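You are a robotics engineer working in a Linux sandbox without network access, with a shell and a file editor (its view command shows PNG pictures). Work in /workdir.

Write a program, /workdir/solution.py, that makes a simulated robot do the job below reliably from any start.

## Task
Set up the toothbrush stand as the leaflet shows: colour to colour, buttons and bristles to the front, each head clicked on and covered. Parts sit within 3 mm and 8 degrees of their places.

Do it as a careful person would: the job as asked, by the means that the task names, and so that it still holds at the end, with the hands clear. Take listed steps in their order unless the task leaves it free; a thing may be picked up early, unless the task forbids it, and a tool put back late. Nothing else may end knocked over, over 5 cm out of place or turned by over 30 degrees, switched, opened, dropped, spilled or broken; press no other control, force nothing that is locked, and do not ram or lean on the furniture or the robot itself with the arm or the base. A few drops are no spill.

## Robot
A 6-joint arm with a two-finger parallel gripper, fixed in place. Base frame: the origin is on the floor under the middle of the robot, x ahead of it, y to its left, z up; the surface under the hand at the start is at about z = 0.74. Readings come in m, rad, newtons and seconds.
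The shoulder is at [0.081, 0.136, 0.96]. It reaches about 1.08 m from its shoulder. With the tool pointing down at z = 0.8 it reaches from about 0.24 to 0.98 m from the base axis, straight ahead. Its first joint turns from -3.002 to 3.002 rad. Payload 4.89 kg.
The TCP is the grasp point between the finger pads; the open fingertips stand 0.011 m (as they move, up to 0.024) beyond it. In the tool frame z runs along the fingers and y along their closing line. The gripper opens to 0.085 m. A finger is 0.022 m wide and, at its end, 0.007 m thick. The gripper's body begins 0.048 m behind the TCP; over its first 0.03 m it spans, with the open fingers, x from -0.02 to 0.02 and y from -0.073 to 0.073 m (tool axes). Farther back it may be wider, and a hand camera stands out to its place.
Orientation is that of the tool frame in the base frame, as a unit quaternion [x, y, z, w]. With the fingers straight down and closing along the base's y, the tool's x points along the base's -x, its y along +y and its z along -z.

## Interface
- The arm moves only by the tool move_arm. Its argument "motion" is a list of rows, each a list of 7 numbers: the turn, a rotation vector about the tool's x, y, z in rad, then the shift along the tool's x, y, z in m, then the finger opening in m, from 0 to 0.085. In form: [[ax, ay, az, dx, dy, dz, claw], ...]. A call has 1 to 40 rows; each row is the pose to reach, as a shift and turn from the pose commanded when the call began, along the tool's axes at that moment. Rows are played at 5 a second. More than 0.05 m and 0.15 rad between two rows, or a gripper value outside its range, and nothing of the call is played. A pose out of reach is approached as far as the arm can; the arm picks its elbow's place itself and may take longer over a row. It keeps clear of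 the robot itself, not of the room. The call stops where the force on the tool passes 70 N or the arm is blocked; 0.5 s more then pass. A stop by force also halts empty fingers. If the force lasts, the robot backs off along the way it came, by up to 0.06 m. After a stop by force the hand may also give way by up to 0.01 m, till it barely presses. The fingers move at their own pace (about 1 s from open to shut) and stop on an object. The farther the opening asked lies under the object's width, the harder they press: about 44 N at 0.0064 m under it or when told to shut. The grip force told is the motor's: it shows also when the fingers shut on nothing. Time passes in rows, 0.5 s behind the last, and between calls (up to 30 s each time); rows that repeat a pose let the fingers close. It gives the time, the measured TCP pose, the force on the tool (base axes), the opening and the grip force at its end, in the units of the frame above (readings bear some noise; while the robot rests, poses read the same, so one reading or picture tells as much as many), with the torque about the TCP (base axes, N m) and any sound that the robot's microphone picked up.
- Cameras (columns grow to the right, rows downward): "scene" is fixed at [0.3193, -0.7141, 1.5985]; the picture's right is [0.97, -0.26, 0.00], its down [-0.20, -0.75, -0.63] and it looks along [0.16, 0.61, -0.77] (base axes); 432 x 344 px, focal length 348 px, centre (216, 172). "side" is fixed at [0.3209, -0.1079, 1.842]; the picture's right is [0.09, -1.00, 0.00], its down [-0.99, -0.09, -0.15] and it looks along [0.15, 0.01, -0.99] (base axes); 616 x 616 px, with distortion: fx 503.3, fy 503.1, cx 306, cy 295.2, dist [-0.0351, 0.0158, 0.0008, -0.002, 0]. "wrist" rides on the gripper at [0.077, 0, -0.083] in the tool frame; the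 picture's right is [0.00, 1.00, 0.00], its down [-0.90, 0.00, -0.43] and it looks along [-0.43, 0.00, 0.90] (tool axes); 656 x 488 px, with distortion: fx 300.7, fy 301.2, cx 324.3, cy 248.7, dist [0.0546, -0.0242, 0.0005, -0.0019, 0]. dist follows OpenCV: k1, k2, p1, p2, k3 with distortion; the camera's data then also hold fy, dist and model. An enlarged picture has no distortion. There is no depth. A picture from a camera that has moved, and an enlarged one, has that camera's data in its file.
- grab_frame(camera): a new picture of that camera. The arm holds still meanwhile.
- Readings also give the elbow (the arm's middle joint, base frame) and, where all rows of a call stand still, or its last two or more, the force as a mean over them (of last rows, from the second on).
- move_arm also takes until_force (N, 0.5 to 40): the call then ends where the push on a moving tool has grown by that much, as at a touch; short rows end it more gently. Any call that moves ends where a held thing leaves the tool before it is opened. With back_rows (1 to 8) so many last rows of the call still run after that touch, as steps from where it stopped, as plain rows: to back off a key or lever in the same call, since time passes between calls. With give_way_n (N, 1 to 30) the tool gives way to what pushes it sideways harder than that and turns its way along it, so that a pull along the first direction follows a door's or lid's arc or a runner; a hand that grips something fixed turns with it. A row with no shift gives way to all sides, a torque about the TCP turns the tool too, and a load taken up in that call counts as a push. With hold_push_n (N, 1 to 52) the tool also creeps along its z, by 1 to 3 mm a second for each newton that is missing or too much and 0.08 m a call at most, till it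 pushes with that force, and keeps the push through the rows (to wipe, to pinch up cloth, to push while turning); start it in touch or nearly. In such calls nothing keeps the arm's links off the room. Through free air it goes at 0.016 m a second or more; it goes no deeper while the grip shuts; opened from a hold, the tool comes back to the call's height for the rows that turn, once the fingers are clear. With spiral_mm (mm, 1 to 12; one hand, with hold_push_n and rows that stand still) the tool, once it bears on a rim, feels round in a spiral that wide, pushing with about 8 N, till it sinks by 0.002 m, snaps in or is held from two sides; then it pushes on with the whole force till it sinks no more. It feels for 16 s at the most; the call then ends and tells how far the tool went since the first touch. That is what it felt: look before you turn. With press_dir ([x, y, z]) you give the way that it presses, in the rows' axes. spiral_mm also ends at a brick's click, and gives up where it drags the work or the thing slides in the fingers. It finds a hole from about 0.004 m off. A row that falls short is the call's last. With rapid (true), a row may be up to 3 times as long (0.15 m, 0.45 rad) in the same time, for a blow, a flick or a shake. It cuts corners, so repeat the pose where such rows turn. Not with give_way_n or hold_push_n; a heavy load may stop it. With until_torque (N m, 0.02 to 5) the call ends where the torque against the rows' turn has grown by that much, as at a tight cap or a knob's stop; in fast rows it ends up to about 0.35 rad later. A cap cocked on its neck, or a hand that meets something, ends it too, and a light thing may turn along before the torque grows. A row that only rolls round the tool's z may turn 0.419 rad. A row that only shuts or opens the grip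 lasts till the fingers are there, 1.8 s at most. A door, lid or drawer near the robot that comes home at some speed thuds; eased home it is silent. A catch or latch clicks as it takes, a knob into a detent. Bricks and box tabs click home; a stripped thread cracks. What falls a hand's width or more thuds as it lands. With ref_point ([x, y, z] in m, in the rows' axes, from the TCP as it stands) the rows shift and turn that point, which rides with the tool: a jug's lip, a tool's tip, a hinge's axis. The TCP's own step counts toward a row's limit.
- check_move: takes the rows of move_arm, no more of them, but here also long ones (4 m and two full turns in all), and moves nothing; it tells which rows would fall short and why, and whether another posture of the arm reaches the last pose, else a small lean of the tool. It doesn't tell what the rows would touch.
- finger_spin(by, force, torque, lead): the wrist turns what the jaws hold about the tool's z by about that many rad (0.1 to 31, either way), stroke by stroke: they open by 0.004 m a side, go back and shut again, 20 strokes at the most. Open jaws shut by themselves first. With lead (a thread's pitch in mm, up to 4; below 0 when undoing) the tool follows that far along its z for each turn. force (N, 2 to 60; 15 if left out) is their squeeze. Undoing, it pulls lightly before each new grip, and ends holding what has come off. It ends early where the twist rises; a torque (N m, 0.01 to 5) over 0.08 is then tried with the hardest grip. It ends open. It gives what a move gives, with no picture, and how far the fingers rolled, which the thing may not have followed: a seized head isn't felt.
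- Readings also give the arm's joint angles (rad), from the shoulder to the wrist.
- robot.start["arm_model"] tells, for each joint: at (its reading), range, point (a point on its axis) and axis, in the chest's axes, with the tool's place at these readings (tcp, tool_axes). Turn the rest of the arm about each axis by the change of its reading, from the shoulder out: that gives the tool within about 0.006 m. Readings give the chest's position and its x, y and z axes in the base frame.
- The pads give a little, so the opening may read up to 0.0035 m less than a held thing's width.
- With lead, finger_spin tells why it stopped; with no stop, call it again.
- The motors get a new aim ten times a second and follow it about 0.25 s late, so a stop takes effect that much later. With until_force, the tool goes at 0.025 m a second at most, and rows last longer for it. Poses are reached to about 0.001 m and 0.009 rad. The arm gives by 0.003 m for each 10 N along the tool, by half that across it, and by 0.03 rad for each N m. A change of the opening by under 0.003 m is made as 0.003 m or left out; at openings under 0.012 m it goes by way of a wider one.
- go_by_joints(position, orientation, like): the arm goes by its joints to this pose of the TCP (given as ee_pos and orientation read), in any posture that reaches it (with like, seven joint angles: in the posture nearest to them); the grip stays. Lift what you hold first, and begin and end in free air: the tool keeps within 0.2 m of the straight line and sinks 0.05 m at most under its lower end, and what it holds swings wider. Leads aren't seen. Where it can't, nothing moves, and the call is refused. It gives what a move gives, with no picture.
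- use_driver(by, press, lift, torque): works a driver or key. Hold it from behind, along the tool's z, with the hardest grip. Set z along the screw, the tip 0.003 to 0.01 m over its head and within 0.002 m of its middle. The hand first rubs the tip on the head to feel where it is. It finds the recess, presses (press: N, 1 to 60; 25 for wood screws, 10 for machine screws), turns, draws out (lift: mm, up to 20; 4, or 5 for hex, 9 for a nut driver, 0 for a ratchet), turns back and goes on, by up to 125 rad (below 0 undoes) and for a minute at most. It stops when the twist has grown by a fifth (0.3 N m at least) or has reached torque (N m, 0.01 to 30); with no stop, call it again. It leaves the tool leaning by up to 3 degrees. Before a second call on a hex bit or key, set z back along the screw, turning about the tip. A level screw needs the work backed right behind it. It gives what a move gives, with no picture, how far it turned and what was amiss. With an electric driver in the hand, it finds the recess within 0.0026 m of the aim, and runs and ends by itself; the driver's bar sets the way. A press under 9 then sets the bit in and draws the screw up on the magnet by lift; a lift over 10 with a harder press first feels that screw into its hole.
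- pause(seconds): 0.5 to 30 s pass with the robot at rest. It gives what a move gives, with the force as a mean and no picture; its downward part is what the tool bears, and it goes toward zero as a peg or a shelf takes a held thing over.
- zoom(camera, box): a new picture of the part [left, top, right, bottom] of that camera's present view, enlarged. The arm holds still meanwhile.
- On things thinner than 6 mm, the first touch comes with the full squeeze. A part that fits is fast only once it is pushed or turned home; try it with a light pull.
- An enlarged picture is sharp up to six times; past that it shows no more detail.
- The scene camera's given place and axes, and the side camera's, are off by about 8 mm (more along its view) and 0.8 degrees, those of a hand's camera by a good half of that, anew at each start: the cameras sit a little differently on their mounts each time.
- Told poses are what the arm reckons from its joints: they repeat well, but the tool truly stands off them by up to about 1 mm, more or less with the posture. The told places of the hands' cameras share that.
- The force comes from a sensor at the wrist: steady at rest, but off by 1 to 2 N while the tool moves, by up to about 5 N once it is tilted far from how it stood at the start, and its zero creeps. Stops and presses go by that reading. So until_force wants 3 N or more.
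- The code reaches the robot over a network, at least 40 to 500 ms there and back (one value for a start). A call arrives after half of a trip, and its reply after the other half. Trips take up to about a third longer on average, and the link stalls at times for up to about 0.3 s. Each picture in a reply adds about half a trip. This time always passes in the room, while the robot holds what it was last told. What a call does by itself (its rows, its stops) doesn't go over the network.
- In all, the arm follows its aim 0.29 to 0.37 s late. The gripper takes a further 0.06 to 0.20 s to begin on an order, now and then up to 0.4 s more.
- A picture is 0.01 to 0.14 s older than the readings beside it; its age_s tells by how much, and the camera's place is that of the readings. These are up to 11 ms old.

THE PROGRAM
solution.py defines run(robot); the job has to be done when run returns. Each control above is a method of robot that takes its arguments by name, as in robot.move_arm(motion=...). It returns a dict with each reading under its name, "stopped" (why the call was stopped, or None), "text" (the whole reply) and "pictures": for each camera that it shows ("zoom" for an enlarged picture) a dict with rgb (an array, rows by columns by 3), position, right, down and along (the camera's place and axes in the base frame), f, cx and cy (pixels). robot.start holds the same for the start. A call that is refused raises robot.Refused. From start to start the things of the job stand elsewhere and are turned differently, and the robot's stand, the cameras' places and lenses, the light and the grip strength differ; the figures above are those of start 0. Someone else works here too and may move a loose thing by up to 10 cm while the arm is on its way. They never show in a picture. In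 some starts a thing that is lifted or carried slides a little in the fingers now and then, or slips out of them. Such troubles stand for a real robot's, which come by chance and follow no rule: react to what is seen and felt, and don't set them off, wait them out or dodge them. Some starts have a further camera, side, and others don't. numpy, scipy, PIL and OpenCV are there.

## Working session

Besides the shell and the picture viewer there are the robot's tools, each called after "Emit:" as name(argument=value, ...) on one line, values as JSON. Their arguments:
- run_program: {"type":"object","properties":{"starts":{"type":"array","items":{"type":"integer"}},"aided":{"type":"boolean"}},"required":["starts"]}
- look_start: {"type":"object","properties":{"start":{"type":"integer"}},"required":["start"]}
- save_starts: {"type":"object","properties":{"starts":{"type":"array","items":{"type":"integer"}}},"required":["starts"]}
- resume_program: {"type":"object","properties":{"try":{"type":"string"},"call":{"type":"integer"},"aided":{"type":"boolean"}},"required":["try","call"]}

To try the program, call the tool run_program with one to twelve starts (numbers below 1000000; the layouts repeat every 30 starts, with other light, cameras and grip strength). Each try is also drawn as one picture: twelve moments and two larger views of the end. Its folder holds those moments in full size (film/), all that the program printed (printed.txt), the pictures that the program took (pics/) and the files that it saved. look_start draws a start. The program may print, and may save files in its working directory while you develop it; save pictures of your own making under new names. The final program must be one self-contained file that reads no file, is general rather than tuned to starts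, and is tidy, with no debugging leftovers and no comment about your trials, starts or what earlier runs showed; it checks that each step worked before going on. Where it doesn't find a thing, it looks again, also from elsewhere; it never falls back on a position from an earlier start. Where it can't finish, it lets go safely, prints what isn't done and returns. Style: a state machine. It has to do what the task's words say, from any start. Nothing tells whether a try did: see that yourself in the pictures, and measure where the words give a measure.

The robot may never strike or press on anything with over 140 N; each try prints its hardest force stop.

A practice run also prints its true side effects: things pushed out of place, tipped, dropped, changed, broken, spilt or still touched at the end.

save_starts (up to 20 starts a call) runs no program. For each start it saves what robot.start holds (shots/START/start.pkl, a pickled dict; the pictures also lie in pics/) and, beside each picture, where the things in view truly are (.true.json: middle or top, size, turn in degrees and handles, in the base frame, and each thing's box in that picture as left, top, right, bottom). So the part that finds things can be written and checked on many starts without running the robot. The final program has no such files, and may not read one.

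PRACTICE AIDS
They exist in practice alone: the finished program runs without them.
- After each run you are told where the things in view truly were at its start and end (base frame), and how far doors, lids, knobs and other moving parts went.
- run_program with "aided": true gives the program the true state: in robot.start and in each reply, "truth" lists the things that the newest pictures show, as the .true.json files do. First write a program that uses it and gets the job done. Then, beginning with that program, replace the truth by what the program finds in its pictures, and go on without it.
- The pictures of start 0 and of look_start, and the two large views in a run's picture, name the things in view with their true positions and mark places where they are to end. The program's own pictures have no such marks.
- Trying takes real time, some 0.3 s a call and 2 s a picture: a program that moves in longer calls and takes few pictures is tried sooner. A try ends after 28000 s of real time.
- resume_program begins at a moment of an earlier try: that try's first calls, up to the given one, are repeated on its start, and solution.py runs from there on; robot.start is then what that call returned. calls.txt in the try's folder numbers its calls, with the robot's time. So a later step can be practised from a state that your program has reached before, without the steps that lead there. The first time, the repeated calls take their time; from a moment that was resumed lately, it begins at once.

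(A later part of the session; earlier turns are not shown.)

```bash
cd /workdir; grep "TROUBLE\|TRUE floss\|read floss\|examine floss.*share 0.[4-9]\|== \(SURVEY\|EXAMINE\|MAKE\|SET_DOWN\)\|TEXT\|plan.*aside" runs/031_start97/dbg.txt | cut -c1-190 | head -90
```

```text
[1] == SURVEY None t 0.0000
[15]    read floss (0.5, [0.559, -0.508, 0.764], 0)
[36]    read floss (0.79, [0.564, -0.496, 0.764], 0)
[74] !! TROUBLE CARRY the arm was stopped (stopped in row 6: the held thing left the tool; the commanded pose is now the measured one)
[76] == SURVEY floss t 145.6000
[79]    TRUE floss pot [ 0.613 -0.468  0.763] 146.0000 {'tilt': 77, 'foot_top_z': [0.737, 0.788]}
[91]    read floss (0.63, [0.616, -0.471, 0.758], 90) (0.34, [0.62, -0.479, 0.764], 180)
[91] == EXAMINE floss t 166.9000
[95] !! TROUBLE EXAMINE the floss can't be made out where it seemed to be
[95] == SURVEY floss t 184.2000
[119]    read floss (0.29, [0.617, -0.473, 0.764], 180) (np.float64(0.28), [0.607, -0.455, 0.764], 0)
[119] == EXAMINE floss t 220.1000
[123] !! TROUBLE EXAMINE the floss can't be made out where it seemed to be
[123] == SURVEY floss t 241.0000
[148]    read floss (0.3, [0.615, -0.47, 0.758], 90) (np.float64(0.23), [0.613, -0.45, 0.764], 0)
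[148] == EXAMINE floss t 281.8000
[152] !! TROUBLE EXAMINE the floss can't be made out where it seemed to be
[152] == SURVEY floss t 303.0000
[166]    read floss (np.float64(0.28), [0.61, -0.45, 0.764], 0) (np.float64(0.24), [0.918, -0.268, 0.758], 90)
[166] == EXAMINE floss t 324.1000
[170] !! TROUBLE EXAMINE the floss can't be made out where it seemed to be
[170] == SURVEY floss t 340.5000
[194]    read floss (np.float64(0.23), [0.92, -0.27, 0.758], 90) (np.float64(0.04), [1.028, 0.201, 0.758], 90)
[194] == EXAMINE floss t 376.5000
[194] !! TROUBLE EXAMINE the floss can't be made out where it seemed to be
[194] == SURVEY floss t 376.5000
[219]    read floss (np.float64(-0.01), [0.62, -0.479, 0.764], 180) (np.float64(-0.04), [1.005, 0.158, 0.758], 90)
[219] == EXAMINE floss t 427.2000
[223]    plan 0.0280 aside az -68.1899 tilt 30.0000
[229] == SET_DOWN floss t 465.5000
[231]    TRUE floss pot [ 0.633 -0.567  0.811] 85.0000 {'tilt': 77, 'foot_top_z': [0.786, 0.837]}
[235] == EXAMINE floss t 477.8000
[237]    TRUE floss pot [ 0.628 -0.568  0.758] 142.0000 {'tilt': 90, 'foot_top_z': [0.739, 0.777]}
[239]    examine floss lean 90 yaw 142 [ 0.6282 -0.5687  0.7581] share 0.6852 283 colour 0.7887
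[239]    examine floss lean 91 yaw -38 [ 0.628  -0.569   0.7579] share 0.5688 215 colour 0.2379
[239]    plan 0.0280 aside az 52.0595 tilt 45.0000
[245] == SET_DOWN floss t 500.0000
[248]    TRUE floss pot [ 0.591 -0.59   0.814] -64.0000 {'tilt': 1, 'foot_top_z': [0.79, 0.838]}
[252] == EXAMINE floss t 516.1000
[254]    TRUE floss pot [ 0.591 -0.59   0.764] -64.0000 {'tilt': 0, 'foot_top_z': [0.74, 0.788]}
[256]    examine floss lean 0 yaw 0 [ 0.5904 -0.5906  0.7641] share 0.7165 283 colour 0.8113
[256]    examine floss lean 180 yaw 0 [ 0.5902 -0.5906  0.7629] share 0.5118 238 colour 0.1195
[265]    TRUE floss pot [ 0.58  -0.075  0.823] -91.0000 {'tilt': 0, 'foot_top_z': [0.799, 0.848]}
[267]    TRUE floss pot [ 0.581 -0.075  0.811] -91.0000 {'tilt': 1, 'foot_top_z': [0.787, 0.835]}
[271]    TRUE floss pot [ 0.58  -0.075  0.772] -92.0000 {'tilt': 0, 'foot_top_z': [0.748, 0.796]}
```

```bash
cd /workdir/dev && sed -n 1,285p p2_vision.py
```

```text
# ------------------------------------------------------------------ pictures

# Hue range (degrees, in log chromaticity about white) and least saturation of each colour.
HUES = {"red": (-29, 8, .34), "yellow": (-96, -71, .34), "green": (-156, -98, .22), "blue": (92, 152, .2),
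        "teal": (160, 202, .3), "purple": (22, 84, .1)}
COLLAR_HUES = {"red": -14, "yellow": -83, "green": -133, "blue": 125}
# Weights of log red, green and blue that grow from each colour towards white.
PALLOR = {"red": (-1, .7, .3), "yellow": (-.4, -.6, 1), "green": (.7, -1, .3), "blue": (1, 0, -1)}
WOOD_CHROMA, STAND_CHROMA = np.array([0.27, -0.27]), np.array([0.05, -0.03])


def ramp(x, middle, width):
    return np.clip((x - middle) / width + 0.5, 0, 1)


def chroma(rgb):
    log = np.log(np.asarray(rgb, np.float32) + 6)
    return log[..., 0] - log[..., 1], log[..., 2] - log[..., 1]


def camera_axes(picture):
    return Rotation.from_matrix(np.array([picture[k] for k in ("right", "down", "along")]).T).as_matrix()


class Rig:
    """The wrist camera: its told mount on the tool, the correction to that, and its white point."""

    def __init__(self, start):
        tool = Pose(start["ee_pos"], Rotation.from_quat(start["orientation"]).as_matrix())
        picture = start["pictures"]["wrist"]
        self.told = tool.inverse() @ Pose(picture["position"], camera_axes(picture))
        self.correction = np.zeros(6)
        self.white = np.zeros(2)
        self.f, self.centre = picture["f"], np.array([picture["cx"], picture["cy"]])
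        self.size = np.array(picture["rgb"].shape[1::-1])

    def mount(self, correction=None):
        c = self.correction if correction is None else correction
        return self.told @ Pose(c[:3], rotation(c[3:]))


class View:
    """A wrist picture with the tool's pose.

    free is 1 where the hand doesn't hide the room; layers holds one map for each label and, last, free.
    """

    def __init__(self, picture, position, opening, rig):
        self.tool = Pose(position, camera_axes(picture) @ rig.told.R.T)
        self.rig, self.opening = rig, opening
        self.f = np.array([picture["f"], picture.get("fy", picture["f"])])
        self.centre = np.array([picture["cx"], picture["cy"]]) - 0.5
        self.dist = picture.get("dist", np.zeros(5))
        self.image = cv2.GaussianBlur(np.asarray(picture["rgb"], np.float32), (0, 0), 0.8)
        self.size = np.array(self.image.shape[1::-1])
        self.refresh()

    def refresh(self):
        """Takes over the rig's present calibration."""
        self.camera = self.tool @ self.rig.mount()
        gain = np.exp([-self.rig.white[0], 0, -self.rig.white[1]])
        a, b = chroma(np.minimum(self.image * (gain / gain.min()), 255))
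        hue, sat = np.degrees(np.arctan2(b, a)), np.hypot(a, b)
        lit = ramp(self.image.max(2), 22, 14)

        def within(low, high):
            return ramp((high - low) / 2 - abs(wrap(hue - (high + low) / 2, 360)), 0, 8) * lit

        maps = [within(low, high) * ramp(sat, least, least * 0.5) for low, high, least in HUES.values()]
        brown = within(-72, -30)
        samples = sat[(brown > 0.5) & (sat > 0.16)]
        wood = np.clip(np.percentile(samples, 40), 0.25, 0.55) if samples.size > 5000 else 0.38
        orange, pale = ramp(sat, 1.6 * wood, 0.5 * wood), ramp(-sat, -0.6 * wood, 0.35 * wood)
        maps += [brown * orange, pale * ramp(self.image.max(2), 55, 30), brown * (1 - orange) * (1 - pale)]
        self.free = np.ones(sat.shape, np.float32)
        for block in finger_blocks(self.opening):
            self.paint(self.free, self.tool(block_points(block, 1.0)), 0)
        self.layers = np.dstack([np.rint(m * self.free * 255).astype(np.uint8) for m in maps + [self.free]])

    @cached_property
    def slopes(self):
        """The change of the three colours to the right, then downward, with dark parts brought up."""
        smooth = cv2.GaussianBlur(self.image, (0, 0), 1.6)
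        level = np.sqrt(smooth.mean(2, keepdims=True) / 120 + 0.1)
        return (np.dstack(np.gradient(smooth, axis=(1, 0))) / level).astype(np.float32)

    def project(self, points, camera=None):
        camera = camera or self.camera
        q = (np.asarray(points) - camera.t) @ camera.R
        depth = np.maximum(q[..., 2], 0.005)
        x, y = q[..., 0] / depth, q[..., 1] / depth
        k1, k2, p1, p2, _ = self.dist
        r2 = np.minimum(x * x + y * y, 2.5)
        g = 1 + k1 * r2 + k2 * r2 * r2
        xd, yd = np.clip(x, -2, 2), np.clip(y, -2, 2)
        return np.stack([x * g + 2 * p1 * xd * yd + p2 * (r2 + 2 * xd * xd),
                         y * g + 2 * p2 * xd * yd + p1 * (r2 + 2 * yd * yd)], -1) * self.f + self.centre

    def scale(self, point):
        """Pixels for each metre at that point."""
        return self.f[0] / max((point - self.camera.t) @ self.camera.R[:, 2], 0.02)

    def paint(self, image, points, value):
        hull = cv2.convexHull(np.clip(self.project(points), -2e4, 2e4).round().astype(np.int32))
        cv2.fillConvexPoly(image, hull, value)

    def hidden_by(self, solids):
        """1 where none of those convex point sets nor the hand is seen."""
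        free = self.free.copy()
        for points in solids:
            self.paint(free, points, 0)
        return free

    def lookup(self, uv, image=None):
        """The nearest pixels of layers (0 to 1), or of that image; 0 outside the picture."""
        image, gain = (self.layers, 1 / 255) if image is None else (image, 1)
        ij = np.rint(uv).astype(int)
        inside = ((ij >= 0) & (ij < self.size)).all(-1) * np.float32(gain)
        ij = np.clip(ij, 0, self.size - 1)
        values = image[ij[..., 1], ij[..., 0]]
        return values * (inside if image.ndim == 2 else inside[..., None])

    def colours(self, uv):
        flat = uv.reshape(-1, 2).T[::-1]
        return np.stack([map_coordinates(self.image[..., k], flat, order=1, mode="nearest")
                         for k in range(3)], -1).reshape(uv.shape[:-1] + (3,))

    def edges(self, uv, normals, reach):
        """The clearest edge within reach pixels along each normal: its offset and its strength."""
        steps = np.arange(-reach - 1.5, reach + 1.51, 0.5)
        profile = self.colours(uv[:, None] + normals[:, None] * steps[:, None])
        level = np.sqrt(profile.mean((1, 2)) / 120 + 0.1)[:, None]
        slope = np.linalg.norm(profile[:, 2:] - profile[:, :-2], axis=2) / level
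        steps = steps[1:-1]
        peaks = (slope[:, 1:-1] >= slope[:, :-2]) & (slope[:, 1:-1] > slope[:, 2:])
        k = (peaks * slope[:, 1:-1] * np.exp(-0.6 * (steps[1:-1] / reach) ** 2)).argmax(1) + 1
        i = np.arange(len(k))
        a, b, c = slope[i, k - 1], slope[i, k], slope[i, k + 1]
        return steps[k] + 0.25 * (a - c) / np.minimum(a - 2 * b + c, -1e-6), b * peaks[i, k - 1]


def solids_of(part, pose=None):
    """Convex point sets that cover the part."""
    pose, sections = pose or part.pose, part.shape.sections
    return [pose(np.vstack([ring(z, a + 0.001, b + 0.001, 16) for z, a, b in pair]))
            for pair in zip(sections, sections[1:])]


# ------------------------------------------------------------------ matching colours

def outline(hulls, pose, view, spacing):
    """Points on the hulls' silhouettes (in the part's frame) and their outward normals in the picture."""
    points, normals = [], []
    for hull, (low, high) in hulls:
        uv = view.project(pose(hull))
        order = cv2.convexHull(uv.astype(np.float32), returnPoints=False).ravel()
        order = np.append(order, order[0])
        length = np.r_[0, np.cumsum(np.linalg.norm(np.diff(uv[order], axis=0), axis=1))]
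        at = np.arange(0, length[-1], max(spacing * view.scale(pose(hull.mean(0))), 1.5))
        k = np.clip(np.searchsorted(length, at, "right") - 1, 0, len(order) - 2)
        share = ((at - length[k]) / np.maximum(length[k + 1] - length[k], 1e-9))[:, None]
        p = hull[order[k]] * (1 - share) + hull[order[k + 1]] * share
        n = unit(uv[order[k + 1]] - uv[order[k]])[:, ::-1] * [1, -1]
        n *= np.sign(((uv[order[k]] - uv.mean(0)) * n).sum(1))[:, None]
        keep = (p[:, 2] >= low - 1e-6) & (p[:, 2] <= high)
        points.append(p[keep])
        normals.append(n[keep])
    return np.vstack(points), np.vstack(normals)


def facing(shape, pose, view):
    """How squarely the camera looks onto each point of the skin: 0 to 1."""
    return np.maximum((unit(view.camera.t - pose(shape.skin)) * (shape.normals @ pose.R.T)).sum(1), 0)


def match(shape, pose, views, shifts=((0, 0, 0),), masks=None, strict=True):
    """How well the pictures' colours fit the part at pose plus each shift: up to 1.

    Its own colours on its skin count for it, and its main colour just outside against it.
    Other parts' colours may hide it, so they count little. strict: each of its colours has to show.
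    """
    shifts = np.asarray(shifts, float)[:, None]
    groups = [shape.labels == label for label in np.unique(shape.labels)]
    hits, seen = np.zeros((2, len(groups), len(shifts)))
    spill, around = np.zeros((2, len(shifts)))
    for index, view in enumerate(views):
        free = view.free if masks is None else masks[index]
        skin = pose(shape.skin)
        uv = view.project(skin + shifts)
        values, weight = view.lookup(uv), view.lookup(uv, free) * facing(shape, pose, view)
        own = values[:, np.arange(len(skin)), shape.labels]
        other = np.clip(values[..., :WHITE].sum(-1) - values[..., shape.colour], 0, 1)
        for g, group in enumerate(groups):
            hits[g] += (own * weight)[:, group].sum(1) / group.sum()
            seen[g] += (weight * (1 - 0.75 * other))[:, group].sum(1) / group.sum()
        points, normals = outline(shape.hulls, pose, view, 0.006)
        gap = max(2.0, 0.003 * view.scale(pose.t))
        uv = view.project(pose(points) + shifts) + normals * gap
        weight = view.lookup(uv, free)
        spill += (view.lookup(uv)[..., shape.colour] * weight).sum(1)
        around += weight.sum(1)
    shown = np.prod(hits / (seen + 0.02), 0) ** (1 / len(groups)) if strict else hits.sum(0) / (seen.sum(0) + 0.02)
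    return shown - 0.7 * spill / (around + 1)


def grid(reach, step, axes=((1, 0, 0), (0, 1, 0))):
    line = np.arange(-round(reach / step), round(reach / step) + 1) * step
    return np.stack(np.meshgrid(*[line] * len(axes)), -1).reshape(-1, len(axes)) @ np.array(axes, float)


def best_shift(scores, shifts):
    weight = np.maximum(scores - (scores.max() - 0.03), 0)
    return weight @ shifts / weight.sum()


def slide_to_match(shape, pose, views, reach, masks=None):
    """The level shift of pose, up to reach, at which the colours fit best: (pose, score)."""
    for extent, step in ((reach, max(reach / 5, 0.002)), (max(reach / 5, 0.002), max(reach / 15, 0.001))):
        shifts = grid(extent, step)
        scores = match(shape, pose, views, shifts, masks)
        pose = pose.shifted(best_shift(scores, shifts))
    return pose, float(scores.max())


def roughly_match(shape, poses, views, masks):
    """The one of those poses that fits best after a rough shift, far along its axis if it lies: (pose, score)."""
    results = []
    for pose in poses:
        along, shifts = pose.R[:, 2] * [1, 1, 0], grid(0.008, 0.008)
        if np.linalg.norm(along) > 0.5:
            shifts = np.outer(np.linspace(-0.48, 0.48, 9) * shape.height, along)[:, None] + grid(0.007, 0.007, [np.cross(UP, along)])
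        scores = match(shape, pose, views, shifts.reshape(-1, 3), masks)
        results.append((pose.shifted(shifts.reshape(-1, 3)[scores.argmax()]), float(scores.max())))
    return max(results, key=lambda r: r[1])


class Plan:
    """The table as a grid, onto which the views' colour maps are laid at any height."""
    STEP = 0.004

    def __init__(self, views, table, low=(0.15, -0.85), high=(1.15, 0.7)):
        self.views, self.table = views, table
        self.xy = np.stack(np.meshgrid(*[np.arange(a, b, self.STEP) for a, b in zip(low, high)]), -1)
        self.cache = {}

    def level(self, height):
        """Each label's share among the views that see the point at that height."""
        if height not in self.cache:
            points = np.dstack([self.xy, np.full(self.xy.shape[:2], self.table + height)])
            total = sum(view.lookup(view.project(points)) for view in self.views)
            self.cache[height] = (total[..., :-1] / (total[..., -1:] + 0.3)).astype(np.float32)
        return self.cache[height]

    def blur(self, image, size):
        return cv2.GaussianBlur(image, (0, 0), size / self.STEP)

    def spots(self, shape, pose):
        """Places where the main colour shows as it would on the part in that pose, the clearest first."""
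        z = pose(shape.skin[shape.labels == shape.colour] * UP)[:, 2] - self.table
        heights = np.unique(np.round(np.linspace(z.min(), z.max(), 5) / 0.012)) * 0.012
        image = np.mean([self.level(h)[..., shape.colour] for h in heights], 0)
        image = self.blur(image, shape.radius * 0.45) - 0.6 * self.blur(image, shape.radius * 2.5)
        top = (image == maximum_filter(image, 7)) & (image > 0.04) & (self.blur(self.level(0)[..., WOOD], 0.04) > 0.08)
        return self.xy[top][np.argsort(-image[top])]

    def rim(self, middle):
        """The x of the table's front edge and the y of its right and left ends: the lines at which the wood stops."""
        wood, x, y = self.level(0)[..., WOOD], self.xy[0, :, 0], self.xy[:, 0, 1]

        def step(profile):
            return np.convolve(profile, np.r_[np.ones(4), 0, -np.ones(4)], "same")

        front = x[np.argmax(step(wood[abs(y - middle[1]) < 0.45].mean(0)) * (x < middle[0] - 0.06))]
        across = step(wood[:, abs(x - front - 0.13) < 0.12].mean(1))
        return front, y[np.argmax(across * (y < middle[1] - 0.3))], y[np.argmin(across * (y > middle[1] + 0.3))]

    def bare(self):
        """Points of the table that have nothing but wood round them."""
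        wood = minimum_filter(self.blur(self.level(0)[..., WOOD], 0.012), 31)
        return self.xy[::5, ::5][wood[::5, ::5] > 0.4]


# ------------------------------------------------------------------ fitting edges
```

```bash
cd /workdir && wc -l dev/p*.py && ls dev runs | head -120
```

```text
   321 dev/p1_model.py
   623 dev/p2_vision.py
   244 dev/p3_arm.py
   294 dev/p4_world.py
   277 dev/p5_plan.py
   534 dev/p6_job.py
     7 dev/pics.py
    33 dev/prof.py
  2333 total
dev:
base.py
build.py
cache.pkl
cache.py
fit_shapes.py
fit_stand.py
harness.py
lib.py
mk_btn.py
mkcache.py
old
old_job.py
ov.py
ov2.py
p1_model.py
p2_vision.py
p3_arm.py
p4_world.py
p5_plan.py
p6_job.py
pics.py
prof.py
rect.py
resid.py
t1.py
t2.py
t3.py
t_bare.py
t_btn.py
t_ex.py
t_fall.py
t_find.py
t_held.py
t_hue.py
t_hull.py
t_low.py
t_plan.py
t_plan2.py
t_read.py
t_seat.py
t_short.py
t_stand.py
t_stats.py
t_sup.py
t_survey.py
t_syn.py
t_unw.py
t_van.py
t_yaw.py
truth.py
vis0.py
x1.py
x2.py
x3.py
x4.py
x4a.py
x_drop.py
x_fly.py
x_paths.py

runs:
002_start1
003_start0
004_start0
005_start19
006_start1
006_start10
006_start13
006_start14
006_start17
006_start2
006_start3
006_start5
006_start7
006_start9
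007_start13
007_start14
007_start17
007_start3
008_start14
009_start14
010_start14
011_start14
012_start14
013_start14
014_start14
015_start14
015_start3
016_start14
016_start3
017_start30
017_start31
017_start32
017_start34
017_start35
017_start36
017_start37
017_start38
018_start14
019_start30
019_start31
019_start35
019_start37
020_start33
020_start39
020_start46
021_start33
021_start40
021_start41
021_start46
022_start32
022_start33
022_start34
022_start36
022_start37
022_start38
022_start39
022_start40
022_start41
```

```bash
cd /workdir && cat dev/p3*.py
```

```text
# ------------------------------------------------------------------ the arm

class Trouble(Exception):
    """A step didn't work as planned."""


def tool_axes(azimuth, tilt=0.0):
    """Fingers down and leaning by tilt towards azimuth, which is where the camera looks."""
    return about_z(azimuth) @ rotation([0, -tilt, 0]) @ np.diag([-1.0, 1.0, -1.0])


def azimuth_of(tool):
    return heading(tool.R[:, 1]) - np.pi / 2


class Linkage:
    """The arm's links in its elbow-up posture."""
    LEAST_SPAN, ROLL_LIMIT, RADIUS = 0.21, 2.92, 0.05

    def __init__(self, start):
        model = start["arm_model"]
        point, axis, tcp = (np.array(model[k], float) for k in ("point", "axis", "tcp"))
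        side = axis[1]
        self.base = np.array(start["chest position"]) + [point[0][0], point[0][1], point[1][2]]
        self.upper, self.fore = (np.linalg.norm(np.cross(point[b] - point[a], side)) for a, b in ((1, 3), (3, 4)))
        self.offset = (point[5] - point[0]) @ side
        self.wrist = abs((point[6] - point[5]) @ axis[5])
        self.hand = abs((tcp - point[5]) @ axis[6])

    def solve(self, tool):
        """The first joint's angle, the last one's, the span of the two long links, and the wrist's points."""
        x, _, z = tool.R.T
        centre = tool.t - self.hand * z
        away = centre - self.base
        pan = heading(away) - np.arcsin(min(self.offset / np.hypot(*away[:2]), 1))
        side = about_z(pan)[:, 1]
        ahead = unit(np.cross(z, side))
        corner = centre - self.wrist * ahead
        end = corner - self.offset * side
        roll = np.arctan2(z @ np.cross(x, ahead), -x @ ahead)
        return pan, roll, np.linalg.norm(end - self.base), (centre, corner, end, side)

    def reaches(self, tool):
        _, roll, span, _ = self.solve(tool)
        return abs(roll) < self.ROLL_LIMIT and self.LEAST_SPAN < span < self.upper + self.fore - 0.008

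    def ceiling(self, tool):
        """The greatest height at which the tool can stand over this place; 0 if at none."""
        end = self.solve(tool)[3][2] - self.base
        room = (self.upper + self.fore - 0.009) ** 2 - end[0] ** 2 - end[1] ** 2
        return tool.t[2] - end[2] + np.sqrt(room) if room > 0 else 0.0

    def spine(self, tool):
        """Points along the middle of the wrist's housings and the forearm."""
        _, _, span, (centre, corner, end, side) = self.solve(tool)
        along = unit(end - self.base)
        k = (self.upper ** 2 - self.fore ** 2 + span ** 2) / (2 * span)
        elbow = self.base + k * along + np.sqrt(max(self.upper ** 2 - k * k, 0)) * np.cross(along, side)
        back = unit(corner - centre)
        return np.vstack([np.linspace(centre - 0.015 * back, corner + 0.02 * back, 9),
                          np.linspace(corner + 0.015 * side, end - 0.02 * side, 11), np.linspace(end, elbow, 18)])

    def between(self, a, b, count):
        """Poses from a to b, rolling the way round that the last joint allows."""
        ends = []
        for tool in (a, b):
            pan, roll = self.solve(tool)[:2]
            ends.append(pan - roll + wrap(azimuth_of(tool) - pan + roll))
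        first = about_z(-ends[0]) @ a.R
        rest = turn_of(first.T @ about_z(-ends[1]) @ b.R)
        count = max(count, int(abs(ends[1] - ends[0]) / 0.25) + 2)
        return [Pose(a.t + s * (b.t - a.t), about_z(ends[0] + s * (ends[1] - ends[0])) @ first @ rotation(s * rest))
                for s in np.linspace(0, 1, count)]


class Obstacles:
    """Upright blocks with rounded corners: rows of x, y, yaw, half length, half width, radius, top, play.

    play is the room left round a block on the way past, as a loose thing may have been moved.
    """

    def __init__(self, rows):
        self.rows = np.array(rows, float).reshape(-1, 8)

    def gaps(self, points, reach):
        """Level distances from the points to the blocks near them, and those blocks."""
        rows, middle = self.rows, points[:, :2].mean(0)
        spread = np.linalg.norm(points[:, :2] - middle, axis=1).max()
        rows = rows[np.linalg.norm(rows[:, :2] - middle, axis=1) < spread + reach + rows[:, 3:6].sum(1)]
        dx, dy = points[:, :1] - rows[:, 0], points[:, 1:2] - rows[:, 1]
        c, s = np.cos(rows[:, 2]), np.sin(rows[:, 2])
        u, v = abs(c * dx + s * dy) - rows[:, 3], abs(c * dy - s * dx) - rows[:, 4]
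        return np.hypot(np.maximum(u, 0), np.maximum(v, 0)) + np.minimum(np.maximum(u, v), 0) - rows[:, 5], rows

    def clearance(self, points, most=0.03):
        """The least distance from the points to any block; below 0 inside one."""
        gap, rows = self.gaps(points, most)
        over = points[:, 2:] - rows[:, 6]
        distance = np.hypot(np.maximum(gap, 0), np.maximum(over, 0)) + np.minimum(np.maximum(gap, over), 0)
        return float(distance.min(initial=most))

    def elbow_room(self, points, over):
        """For each point, the level distance to the nearest block that is higher than over."""
        gap, rows = self.gaps(points, 1.0)
        return gap[:, rows[:, 6] > over].min(1, initial=1.0)

    def rise(self, points, room, wary=False):
        """How far the points have to rise to clear all blocks by room (below 0: may sink)."""
        gap, rows = self.gaps(points, room + 0.12 * wary)
        near = gap < room + rows[:, 7] * wary
        return float((rows[:, 6] + room - points[:, 2:])[near].max(initial=-1))


def blocks_of(part, play=0.1):
    """Obstacle rows for a part."""
    pose, sections = part.pose, part.shape.sections
    if part.fallen:
        shape = part.shape
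        x, y, _ = pose([0, 0, shape.length / 2])
        half, radius = (shape.length / 2, 0) if pose.lean < rad(150) else (0, shape.radius)
        return [(x, y, heading(pose.R[:, 2]), half, shape.radius - radius, radius, pose(shape.points)[:, 2].max(), play)]
    steps = {"handle": [(.014, .014, .118), (.0125, .0125, HANDLE_TOP), (.005, .005, SHAFT_TOP)],
             "tube": [(.019, .016, .04), (.021, .012, .07), (.0225, .008, .095), (.023, .005, .12)],
             "head": [(.008, .008, HEAD_TOP)]}.get(part.kind, [(part.shape.radius,) * 2 + (sections[-1, 0],)])
    if part.period and not part.yaw_known:
        steps = [(a, a, z) for a, _, z in steps]
    return [(*pose([0, 0, z])[:2], pose.yaw, a - b, 0, b, pose([0, 0, z])[2], play) for a, b, z in steps]


class Arm:
    """Moves the tool through base-frame poses and takes pictures.

    The rows count from the commanded pose, which no reading tells: aim follows it.
    """
    OPEN = 0.085

    def __init__(self, robot):
        self.robot, self.reply = robot, robot.start
        self.links, self.rig = Linkage(robot.start), Rig(robot.start)
        self.aim, self.asked, self.clicks = self.pose, self.OPEN, 0

    @property
    def pose(self):
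        return Pose(self.reply["ee_pos"], Rotation.from_quat(self.reply["orientation"]).as_matrix())

    @property
    def opening(self):
        return self.reply["grip_width"]

    @property
    def squeeze(self):
        return self.reply["gripper_force"]

    @property
    def push(self):
        """The upward force on the tool."""
        return self.reply["force"][2]

    def play(self, poses, **options):
        """One call through those poses. Returns why it was stopped, or None."""
        back = self.aim.inverse()
        rows = [[*map(float, turn_of((back @ p).R)), *map(float, (back @ p).t), float(self.asked)] for p in poses]
        self.reply = self.robot.move_arm(motion=rows, **options)
        heard = self.reply["text"].partition("heard:")[2].partition("\n")[0]
        self.clicks += "snap" in heard or "click" in heard
        self.aim = self.pose if self.reply["stopped"] else poses[-1]
        dbg('   play', len(rows), options or '', np.round(self.reply["ee_pos"], 4), 'e', ((self.pose.t - poses[-1].t) * 1000).round(1), 'F', self.reply["force"], 'w', self.opening, 'g', self.squeeze, (self.reply["stopped"] or '')[:50], heard)
        return self.reply["stopped"]

    def follow(self, poses, step=0.04, **options):
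        """Goes through the poses in rows of that length at most. Returns why it was stopped, or None."""
        path = [self.aim] + list(poses)
        costs = [max(np.linalg.norm(b.t - a.t) / step, np.linalg.norm(turn_of(a.R.T @ b.R)) / 0.11, 1e-6)
                 for a, b in zip(path, path[1:])]
        marks, rows = np.r_[0, np.cumsum(costs)], []
        for at in np.linspace(0, marks[-1], int(np.ceil(marks[-1])) + 1)[1:]:
            k = min(np.searchsorted(marks, at) - 1, len(costs) - 1)
            rows.append(path[k].towards(path[k + 1], (at - marks[k]) / costs[k]))
        while rows:
            origin, count = self.aim, 1
            while count < min(len(rows), 38) and np.linalg.norm(turn_of(origin.R.T @ rows[count].R)) < 2.2:
                count += 1
            stopped = self.play(rows[:count] + [rows[count - 1]] * (count == len(rows)), **options)
            if stopped:
                return stopped
            off, way = (np.linalg.norm(self.aim.t - p.t) for p in (self.pose, origin))
            self.aim = self.aim.towards(self.pose, 1 if off > 0.002 else 0.7 if way > 0.06 else 0.35)
            if off > 0.007:
                return "it fell short"
            rows = rows[count:]
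        return None

    def move(self, *poses, step=0.04):
        stopped = self.follow(poses, step)
        if stopped:
            raise Trouble(f"the arm was stopped ({stopped})")

    def touch(self, *poses, force=4, step=0.0025):
        """Goes through the poses gently. Returns whether the tool met something on the way."""
        stopped = self.follow(poses, step, until_force=force)
        if stopped and "left the tool" in stopped:
            raise Trouble("the part has slipped out")
        return bool(stopped)

    def rise(self, height, step=0.02):
        """Straight up by that much, or as far as the arm reaches."""
        here = self.aim
        self.move(here.at_height(max(min(here.t[2] + height, self.links.ceiling(here)), here.t[2])), step=step)

    def press(self, most, lowest):
        """Pushes down till a click is heard, the push has grown by most or the tool is that low, and eases off."""
        rest, clicks = self.push, self.clicks
        while self.clicks == clicks and self.push - rest < most and self.pose.t[2] > lowest:
            if self.play([self.aim.shifted(-0.003 * UP)] * 2):
                break
        for _ in range(8):
            if self.push - rest < 4:
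                break
            self.play([self.aim.shifted(np.clip(0.0003 * (self.push - rest), 0.0015, 0.006) * UP)] * 2)

    def set_opening(self, opening):
        self.asked = float(np.clip(opening, 0, self.OPEN))
        self.play([self.aim] * 2)

    def tighten(self):
        """Shuts the fingers a step further if they hardly press."""
        if self.squeeze < 10:
            self.set_opening(self.asked - 0.003)

    def picture(self, points=None, margin=1.25):
        """A wrist view: the whole of it, or enlarged round those points."""
        if points is None:
            picture = self.robot.grab_frame(camera="wrist")["pictures"]["wrist"]
        else:
            rig = self.rig
            q = (self.pose @ rig.mount()).inverse()(points)
            xy = q[:, :2] / np.maximum(q[:, 2:], 0.02)
            uv = np.clip(rig.f * xy + rig.centre, 0, rig.size)
            half = np.clip((np.ptp(uv, axis=0) * margin / rig.size).max(), 1 / 5.5, 1 / 1.1) * rig.size / 2
            middle = np.clip((uv.min(0) + uv.max(0)) / 2, half, rig.size - half)
            box = [int(round(x)) for x in (*(middle - half), *(middle + half))]
            picture = self.robot.zoom(camera="wrist", box=box)["pictures"]["zoom"]
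        return View(picture, self.reply["ee_pos"], self.opening, self.rig)
```

```bash
cd /workdir && cat dev/p4*.py
```

```text
# ------------------------------------------------------------------ what stands where

LEAST_MATCH = {"handle": 0.42, "cup": 0.3, "tube": 0.3, "floss": 0.2, "cover": 0.25, "head": 0.3}
PLAY, FARTHEST = 0.1, 1.06


class World:
    """The stand, the leaflet, the parts and their places, as last seen.

    mistaken: (name, pose) where a close look didn't show the part; snags: tool poses that something kept
    the arm from; rack: where heads were taken from; bare: free spots of the table; rim: its edges;
    upset: something has been dropped.
    """

    def __init__(self):
        self.parts, self.slots = make_parts(), make_slots()
        self.stand = self.leaflet = self.rim = None
        self.others, self.mistaken, self.snags, self.rack, self.bare = [], [], [], [], np.zeros((0, 2))
        self.upset = False

    @property
    def table(self):
        return TABLE_Z if self.stand is None else self.stand.t[2]

    @property
    def placed(self):
        return [p for p in self.parts if p.slot]

    def known(self, without=()):
        return [p for p in self.parts if p.pose is not None and p not in without]

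    def place_of(self, slot, under=None):
        """Where the slot's part belongs: on the stand or the part under it, as measured or in that pose."""
        x, y, z = slot.offset
        if slot.base is None:
            return (under or self.stand) @ Pose(slot.offset)
        return Pose((under or slot.base.part.pose)(z * UP) + self.stand.R @ [x, y, 0], self.stand.R)

    def move_stand(self, pose):
        for part in self.placed:
            part.pose = pose @ self.stand.inverse() @ part.pose
        self.stand = pose

    def put(self, part, slot, pose):
        part.pose, part.slot, slot.part = pose, slot, part

    def take(self, part):
        """The part is no longer in a place, nor is what was on it."""
        slot = part.slot
        for other in self.placed:
            if slot and (other is part or other.slot.rests_on(slot)):
                other.slot.part, other.slot.seated, other.slot.done, other.slot = None, False, False, None

    def lose(self, part):
        self.take(part)
        part.pose, self.upset = None, True

    def on_stand(self, point, margin=0.0):
        return (abs(self.stand.inverse()(point)[:2]) < STAND_HALF + margin).all()

    def inland(self, points):
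        """How far the points lie inside the table's edges."""
        front, right, left = self.rim
        return np.min([points[:, 0] - front, points[:, 1] - right, left - points[:, 1]], 0)

    def obstacles(self, without=()):
        rows = [(0.6, 0, 0, 2, 2, 0, self.table, 0)]
        for part in self.known(without) + self.others:
            rows += blocks_of(part, PLAY)
        rows += [(x, y, 0, 0, 0, 0.008, self.table + PEG_TOP, 0) for x, y, _ in self.rack]
        if self.stand is not None:
            rows.append((*self.stand.t[:2], self.stand.yaw, *STAND_HALF, 0, self.table + STAND_TOP, PLAY))
        if self.leaflet is not None:
            for k in range(12):
                low, high = (leaflet_points([0], [v])[0] for v in (k / 12, (k + 1) / 12))
                middle = self.leaflet([0, low[1] + 0.1, 0])
                rows.append((*middle[:2], self.leaflet.yaw, LEAFLET_WIDTH / 2, 0.1, 0.006, self.table + high[2], 0))
        return Obstacles(rows)

    # ---- checking what is known

    def mask(self, view, part, solids=()):
        """Where the part isn't hidden by the hand, those solids, or parts that stand before or on it."""
        limit = apart(part.middle, view.camera.t) - 0.01
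        before = [p for p in self.known([part]) if apart(p.middle, view.camera.t) < limit
                  or p.slot and part.slot and p.slot.rests_on(part.slot)]
        return view.hidden_by([s for p in before for s in solids_of(p)] + list(solids))

    def stand_mask(self, view, without=(), solids=()):
        return view.hidden_by([s for p in self.known(without) for s in solids_of(p)] + list(solids))

    def missing(self, view, parts):
        """Those of the parts that the view should show and doesn't."""
        gone = []
        for part in parts:
            shape, mask = part.shape, self.mask(view, part)
            free, weight = view.lookup(view.project(part.pose(shape.skin)), mask), facing(shape, part.pose, view)
            if (free * weight).mean() > max(0.7 * weight.mean(), 0.07):
                score = match(shape, part.pose, [view], grid(0.006, 0.003), [mask], strict=False).max()
                dbg('   there?', part.name, score)
                if score < 0.1:
                    gone.append(part)
        return gone

    def vanished(self, view):
        """The parts that the view shows to be gone. Each is told only once."""
        gone = self.missing(view, [p for p in self.known() if not self.mistakes(p, p.pose)])
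        self.mistaken += [(p.name, p.pose) for p in gone]
        return gone

    def settle_doubts(self, views):
        """A part that couldn't be made out in its place counts as there if it was felt to go home and the survey shows it."""
        for part in [p for p in self.placed if p.doubtful]:
            if part.slot and part.slot.seated and sum(len(self.missing(view, [part])) for view in views) < 2:
                part.doubtful, part.slot.done = False, True
            else:
                self.lose(part)

    def mistakes(self, part, pose):
        """How often such a part was looked for in vain in that pose."""
        middle = part.shape.middle
        return sum(name == part.name and apart(pose(middle), at(middle)) < 0.015 and abs(at.lean - pose.lean) < 0.5
                   for name, at in self.mistaken)

    def snags_near(self, tool):
        """How often the arm was kept from such a pose."""
        return sum(apart(tool.t, snag.t) < 0.015 and np.linalg.norm(turn_of(snag.R.T @ tool.R)) < 0.6 for snag in self.snags)

    def stand_stays(self, views):
        """Whether the survey shows the stand where it was."""
        near = [v for v in views if v.lookup(v.project(self.stand.t))[-1] > 0]
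        fit = fit_edges(stand_edges, self.stand, near, [.004, .004, 0, 0, 0, .02], [self.stand_mask(v) for v in near], (.004, .002))
        corners = box(*zip(-STAND_HALF, STAND_HALF), [0])
        dbg('   stand stays?', fit.share, fit.count, apart(fit.pose(corners), self.stand(corners)).max())
        return fit.good and apart(fit.pose(corners), self.stand(corners)).max() < 0.002

    def is_bare(self, view, point, solids):
        """Whether no part's colour shows on the table round that point. Red is left out: wood in shadow looks so."""
        uv = view.project(grid(0.03, 0.004) + [*point[:2], self.table])
        seen = view.lookup(uv)[view.lookup(uv, view.hidden_by(solids)) > 0]
        dbg('   bare?', len(seen), seen.mean(0).round(2) if len(seen) else '')
        return len(seen) < 20 or seen[:, 1:LABELS.index("orange")].sum(1).mean() < 0.08

    # ---- close views

    def supports(self, part):
        """The heights of what a loose part may stand on."""
        on_table = part.support < self.table + RACK_TOP + 0.002
        return [self.table, self.table + RACK_TOP] if part.kind == "head" and on_table else [part.support]

    def locate(self, part, view, reach, solids=()):
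        """Fits a standing part, loose or in its place, to a close view."""
        shape, pose, mask = part.shape, part.pose, self.mask(view, part, solids)
        sunk = part.slot is not None and part.slot.base is None
        model = part_edges(shape, part.yaw_known, (part.slot.depth + 0.001 if sunk else 0, 1))
        if part.kind == "tube" and not part.yaw_known:
            pose = best_pose(model, shape, [pose.spun(a) for a in rad(np.arange(0, 180, 6))], view, grid(reach, 0.001), mask)
            reach = 0.002
        hangs, pivot, fits = part.kind == "cover" and part.slot is not None, pose(shape.height * UP), []
        freedom = [.002, .002, 0, 0.1 * hangs, 0.1 * hangs, 0.1 * (part.kind == "tube")]
        for level in [pose] if part.slot else [pose.at_height(z) for z in self.supports(part)]:
            poses = [nudged(level, np.r_[0, 0, 0, rad(a), 0, 0], pivot, self.stand.R) for a in (range(-9, 10, 3) if hangs else [0])]
            fits.append(fit_edges(model, best_pose(model, shape, poses, view, grid(reach, 0.0007), mask), [view], freedom, [mask], pivot=pivot))
        fit = max(fits, key=lambda f: f.share)
        fit.colour, fit.mask = float(match(shape, fit.pose, [view], masks=[mask], strict=False)[0]), mask
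        dbg('   locate', part.name, 'moved', (fit.pose.t - part.pose.t)[:2] * 1000, 'at', fit.pose.t[:2], 'yaw %.1f' % np.degrees(fit.pose.yaw), 'share', fit.share, fit.count, 'colour', fit.colour)
        return fit

    def height_over_seat(self, head, view):
        """How far a head on its shaft stands over its seat; 0 if the view doesn't show it there."""
        seat, model, mask = self.place_of(head.slot), part_edges(head.shape, True), self.mask(view, head)
        shifts = (grid(0.001, 0.0005)[:, None] + np.outer(np.arange(0, 0.024, 0.0005), UP)).reshape(-1, 3)
        pose = best_pose(model, head.shape, [seat], view, shifts, mask)
        fit = fit_edges(model, pose, [view], [.0005, .0005, .0005, 0, 0, 0], [mask])
        dbg('   over seat', (pose.t[2] - seat.t[2]) * 1000, 'share', fit.share, fit.count)
        return pose.t[2] - seat.t[2] if fit.good else 0.0

    def examine(self, part, views):
        """The best fit to close views among all ways in which the part can rest there."""
        shape, (x, y, _) = part.shape, part.middle
        masks, model, fits = [self.mask(v, part) for v in views], part_edges(shape), []
        for lean, support in product(shape.leans, self.supports(part)):
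            lying = 0 < lean < np.pi
            quarters = rad(np.arange(0, 360, 10)).reshape(4, -1) if lying or part.kind == "tube" else [[0]]
            for yaws in quarters:
                poses = [shape.resting(x, y, support, lean, yaw) for yaw in yaws]
                pose, _ = slide_to_match(shape, roughly_match(shape, poses, views, masks)[0], views, 0.012 if lying else 0.02, masks)
                middle = pose(shape.middle)
                turns = np.arange(-0.12, 0.121, 0.002 / shape.length) if len(yaws) > 1 else [0]
                shifts = grid(0.004, 0.0008)
                if lying:
                    shifts = (grid(0.018, 0.001, [pose.R[:, 2] * [1, 1, 0]])[:, None] + grid(0.004, 0.0008, [pose.R[:, 0]])).reshape(-1, 3)
                pose = best_pose(model, shape, [pose.swung(a, middle) for a in turns], views[0], shifts, masks[0])
                fit = fit_edges(model, pose, views, [.002, .002, .0005, .02 * lying, 0, .05 * (len(yaws) > 1)], masks,
                                (.002, .001, .0006), middle, about_z(pose.yaw))
                fit.colour = float(match(shape, fit.pose, views, masks=masks)[0])
                dbg('   examine', part.name, 'lean %.0f yaw %.0f' % (np.degrees(fit.pose.lean), np.degrees(fit.pose.yaw)), fit.pose(shape.middle), 'share', fit.share, fit.count, 'colour', fit.colour)
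                fits.append(fit)
        return max(fits, key=lambda f: f.merit)

    # ---- reading a survey

    def read(self, views):
        """Finds all loose parts anew, the large ones first, so that they explain their colours away."""
        plan = Plan(views, self.table)
        self.leaflet = find_leaflet(plan) or self.leaflet
        self.others, self.bare, self.rim = self.find_buckets(plan), plan.bare(), plan.rim(self.stand.t)
        settled = self.placed + self.others
        drawn = [self.stand(ring(STAND_TOP, RING_RADIUS + 0.002, count=12) + [x, RING_Y, 0]) for x in RING_X.values()]
        if self.leaflet is not None:
            drawn.append(self.leaflet(leaflet_points([-0.97, 0.97], [0.05, 1])))
        masks = [v.hidden_by(drawn + [s for p in settled for s in solids_of(p)]) for v in views]
        loose = [p for p in self.parts if p.slot is None]
        for name in dict.fromkeys(p.name for p in loose):
            alike = [p for p in loose if p.name == name]
            sure = [p.pose for p in alike if p.pose is not None and not p.doubtful and not p.fallen]

            def stayed(pose):
                return pose.lean < 0.1 and any(apart(pose.t, old.t) < 0.008 for old in sure)

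            guesses = self.guesses(alike[0], plan, masks, settled, [0.0])
            if sum(stayed(pose) or not self.upset for _, pose in guesses) < len(alike):
                guesses += self.guesses(alike[0], plan, masks, settled, alike[0].shape.leans[1:])
            guesses.sort(key=lambda g: -g[0] - 0.2 * (self.upset and stayed(g[1])))
            for part in alike:
                guesses = [(score, pose) for score, pose in guesses if self.is_free(part, pose, settled)]
                part.pose, part.yaw_known = guesses[0][1] if guesses else None, False
                dbg('   read', part.name, *[(round(s, 2), p(part.shape.middle).round(3).tolist(), round(np.degrees(p.lean))) for s, p in guesses[:2]])
                if part.pose is not None:
                    part.doubtful = part.fallen or self.upset and not stayed(part.pose)
                    settled.append(part)
                    for view, mask in zip(views, masks):
                        for solid in solids_of(part):
                            view.paint(mask, solid, 0)

    def find_buckets(self, plan):
        masks = [v.free for v in plan.views]
        fits = [slide_to_match(BUCKET, upright(*xy, self.table), plan.views, 0.03)
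                for xy in plan.spots(BUCKET, upright(0, 0, self.table))[:2]]
        return [Part("bucket", BUCKET, pose=pose) for pose, score in fits
                if score > 0.35 and on_wood(pose.t, BUCKET.radius, plan.views, masks) > 0.2]

    def is_free(self, part, pose, settled):
        """Whether the part can be there: in reach, and not inside another thing."""
        shape = part.shape
        axis, room = pose(np.outer(np.linspace(0.2, 0.8, 7), shape.height * UP)), shape.sections[0, 1] * 0.5
        middle = pose(shape.middle)
        if apart(middle, [0, 0]) > FARTHEST:
            return False
        if self.on_stand(middle, room) and axis[:, 2].min() < self.table + STAND_TOP:
            return False
        if self.leaflet is not None:
            x, y, _ = self.leaflet.inverse()(middle)
            if abs(x) < LEAFLET_WIDTH / 2 and y > 0:
                return False
        for other in settled:
            spine = other.pose(np.outer(np.linspace(0.1, 0.9, 9), other.shape.height * UP))
            if apart(axis[:, None], spine).min() < other.shape.sections[0, 1] + room:
                return False
        return True

    def guesses(self, part, plan, masks, settled, leans):
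        """Likely poses of such a part with those leans, as (score, pose)."""
        shape, views, found = part.shape, plan.views, []
        supports = [0.0] + [RACK_TOP] * (part.kind == "head") + [STAND_TOP] * self.upset
        coloured = shape.skin[shape.labels == shape.colour, 2].mean() * UP
        for lean, support in product(leans, supports):
            turns = rad(np.arange(0, 360, 15) if 0 < lean < np.pi else np.arange(0, 180, 20) if part.kind == "tube" else [0])
            model, tried = shape.resting(0, 0, self.table + support, lean), 0
            for xy in plan.spots(shape, model):
                spot = np.r_[xy, self.table]
                pose = model.shifted((spot - model(coloured)) * [1, 1, 0])
                if self.on_stand(spot, 0.02 if support == STAND_TOP else -0.02) != (support == STAND_TOP):
                    continue
                poses = [p for p in (pose.swung(a, spot) for a in turns) if self.is_free(part, p, settled)]
                if not poses or support < STAND_TOP and on_wood(spot, shape.radius, views, masks) < 0.25:
                    continue
                tried += 1
                if tried > (20 if lean == 0 else 8):
                    break
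                pose, score = roughly_match(shape, poses, views, masks)
                if score < 0.08:
                    continue
                pose, score = slide_to_match(shape, pose, views, 0.012, masks)
                if score > LEAST_MATCH[part.kind]:
                    found.append((score - self.doubt(part, pose, views, masks), pose))
        return found

    def doubt(self, part, pose, views, masks):
        """What counts against a guess: few views of it, and close looks there that showed nothing."""
        seen = sum(v.lookup(v.project(pose(part.shape.skin)), mask).mean() for v, mask in zip(views, masks))
        return 0.25 * max(2 - seen, 0) + 0.35 * self.mistakes(part, pose)
```

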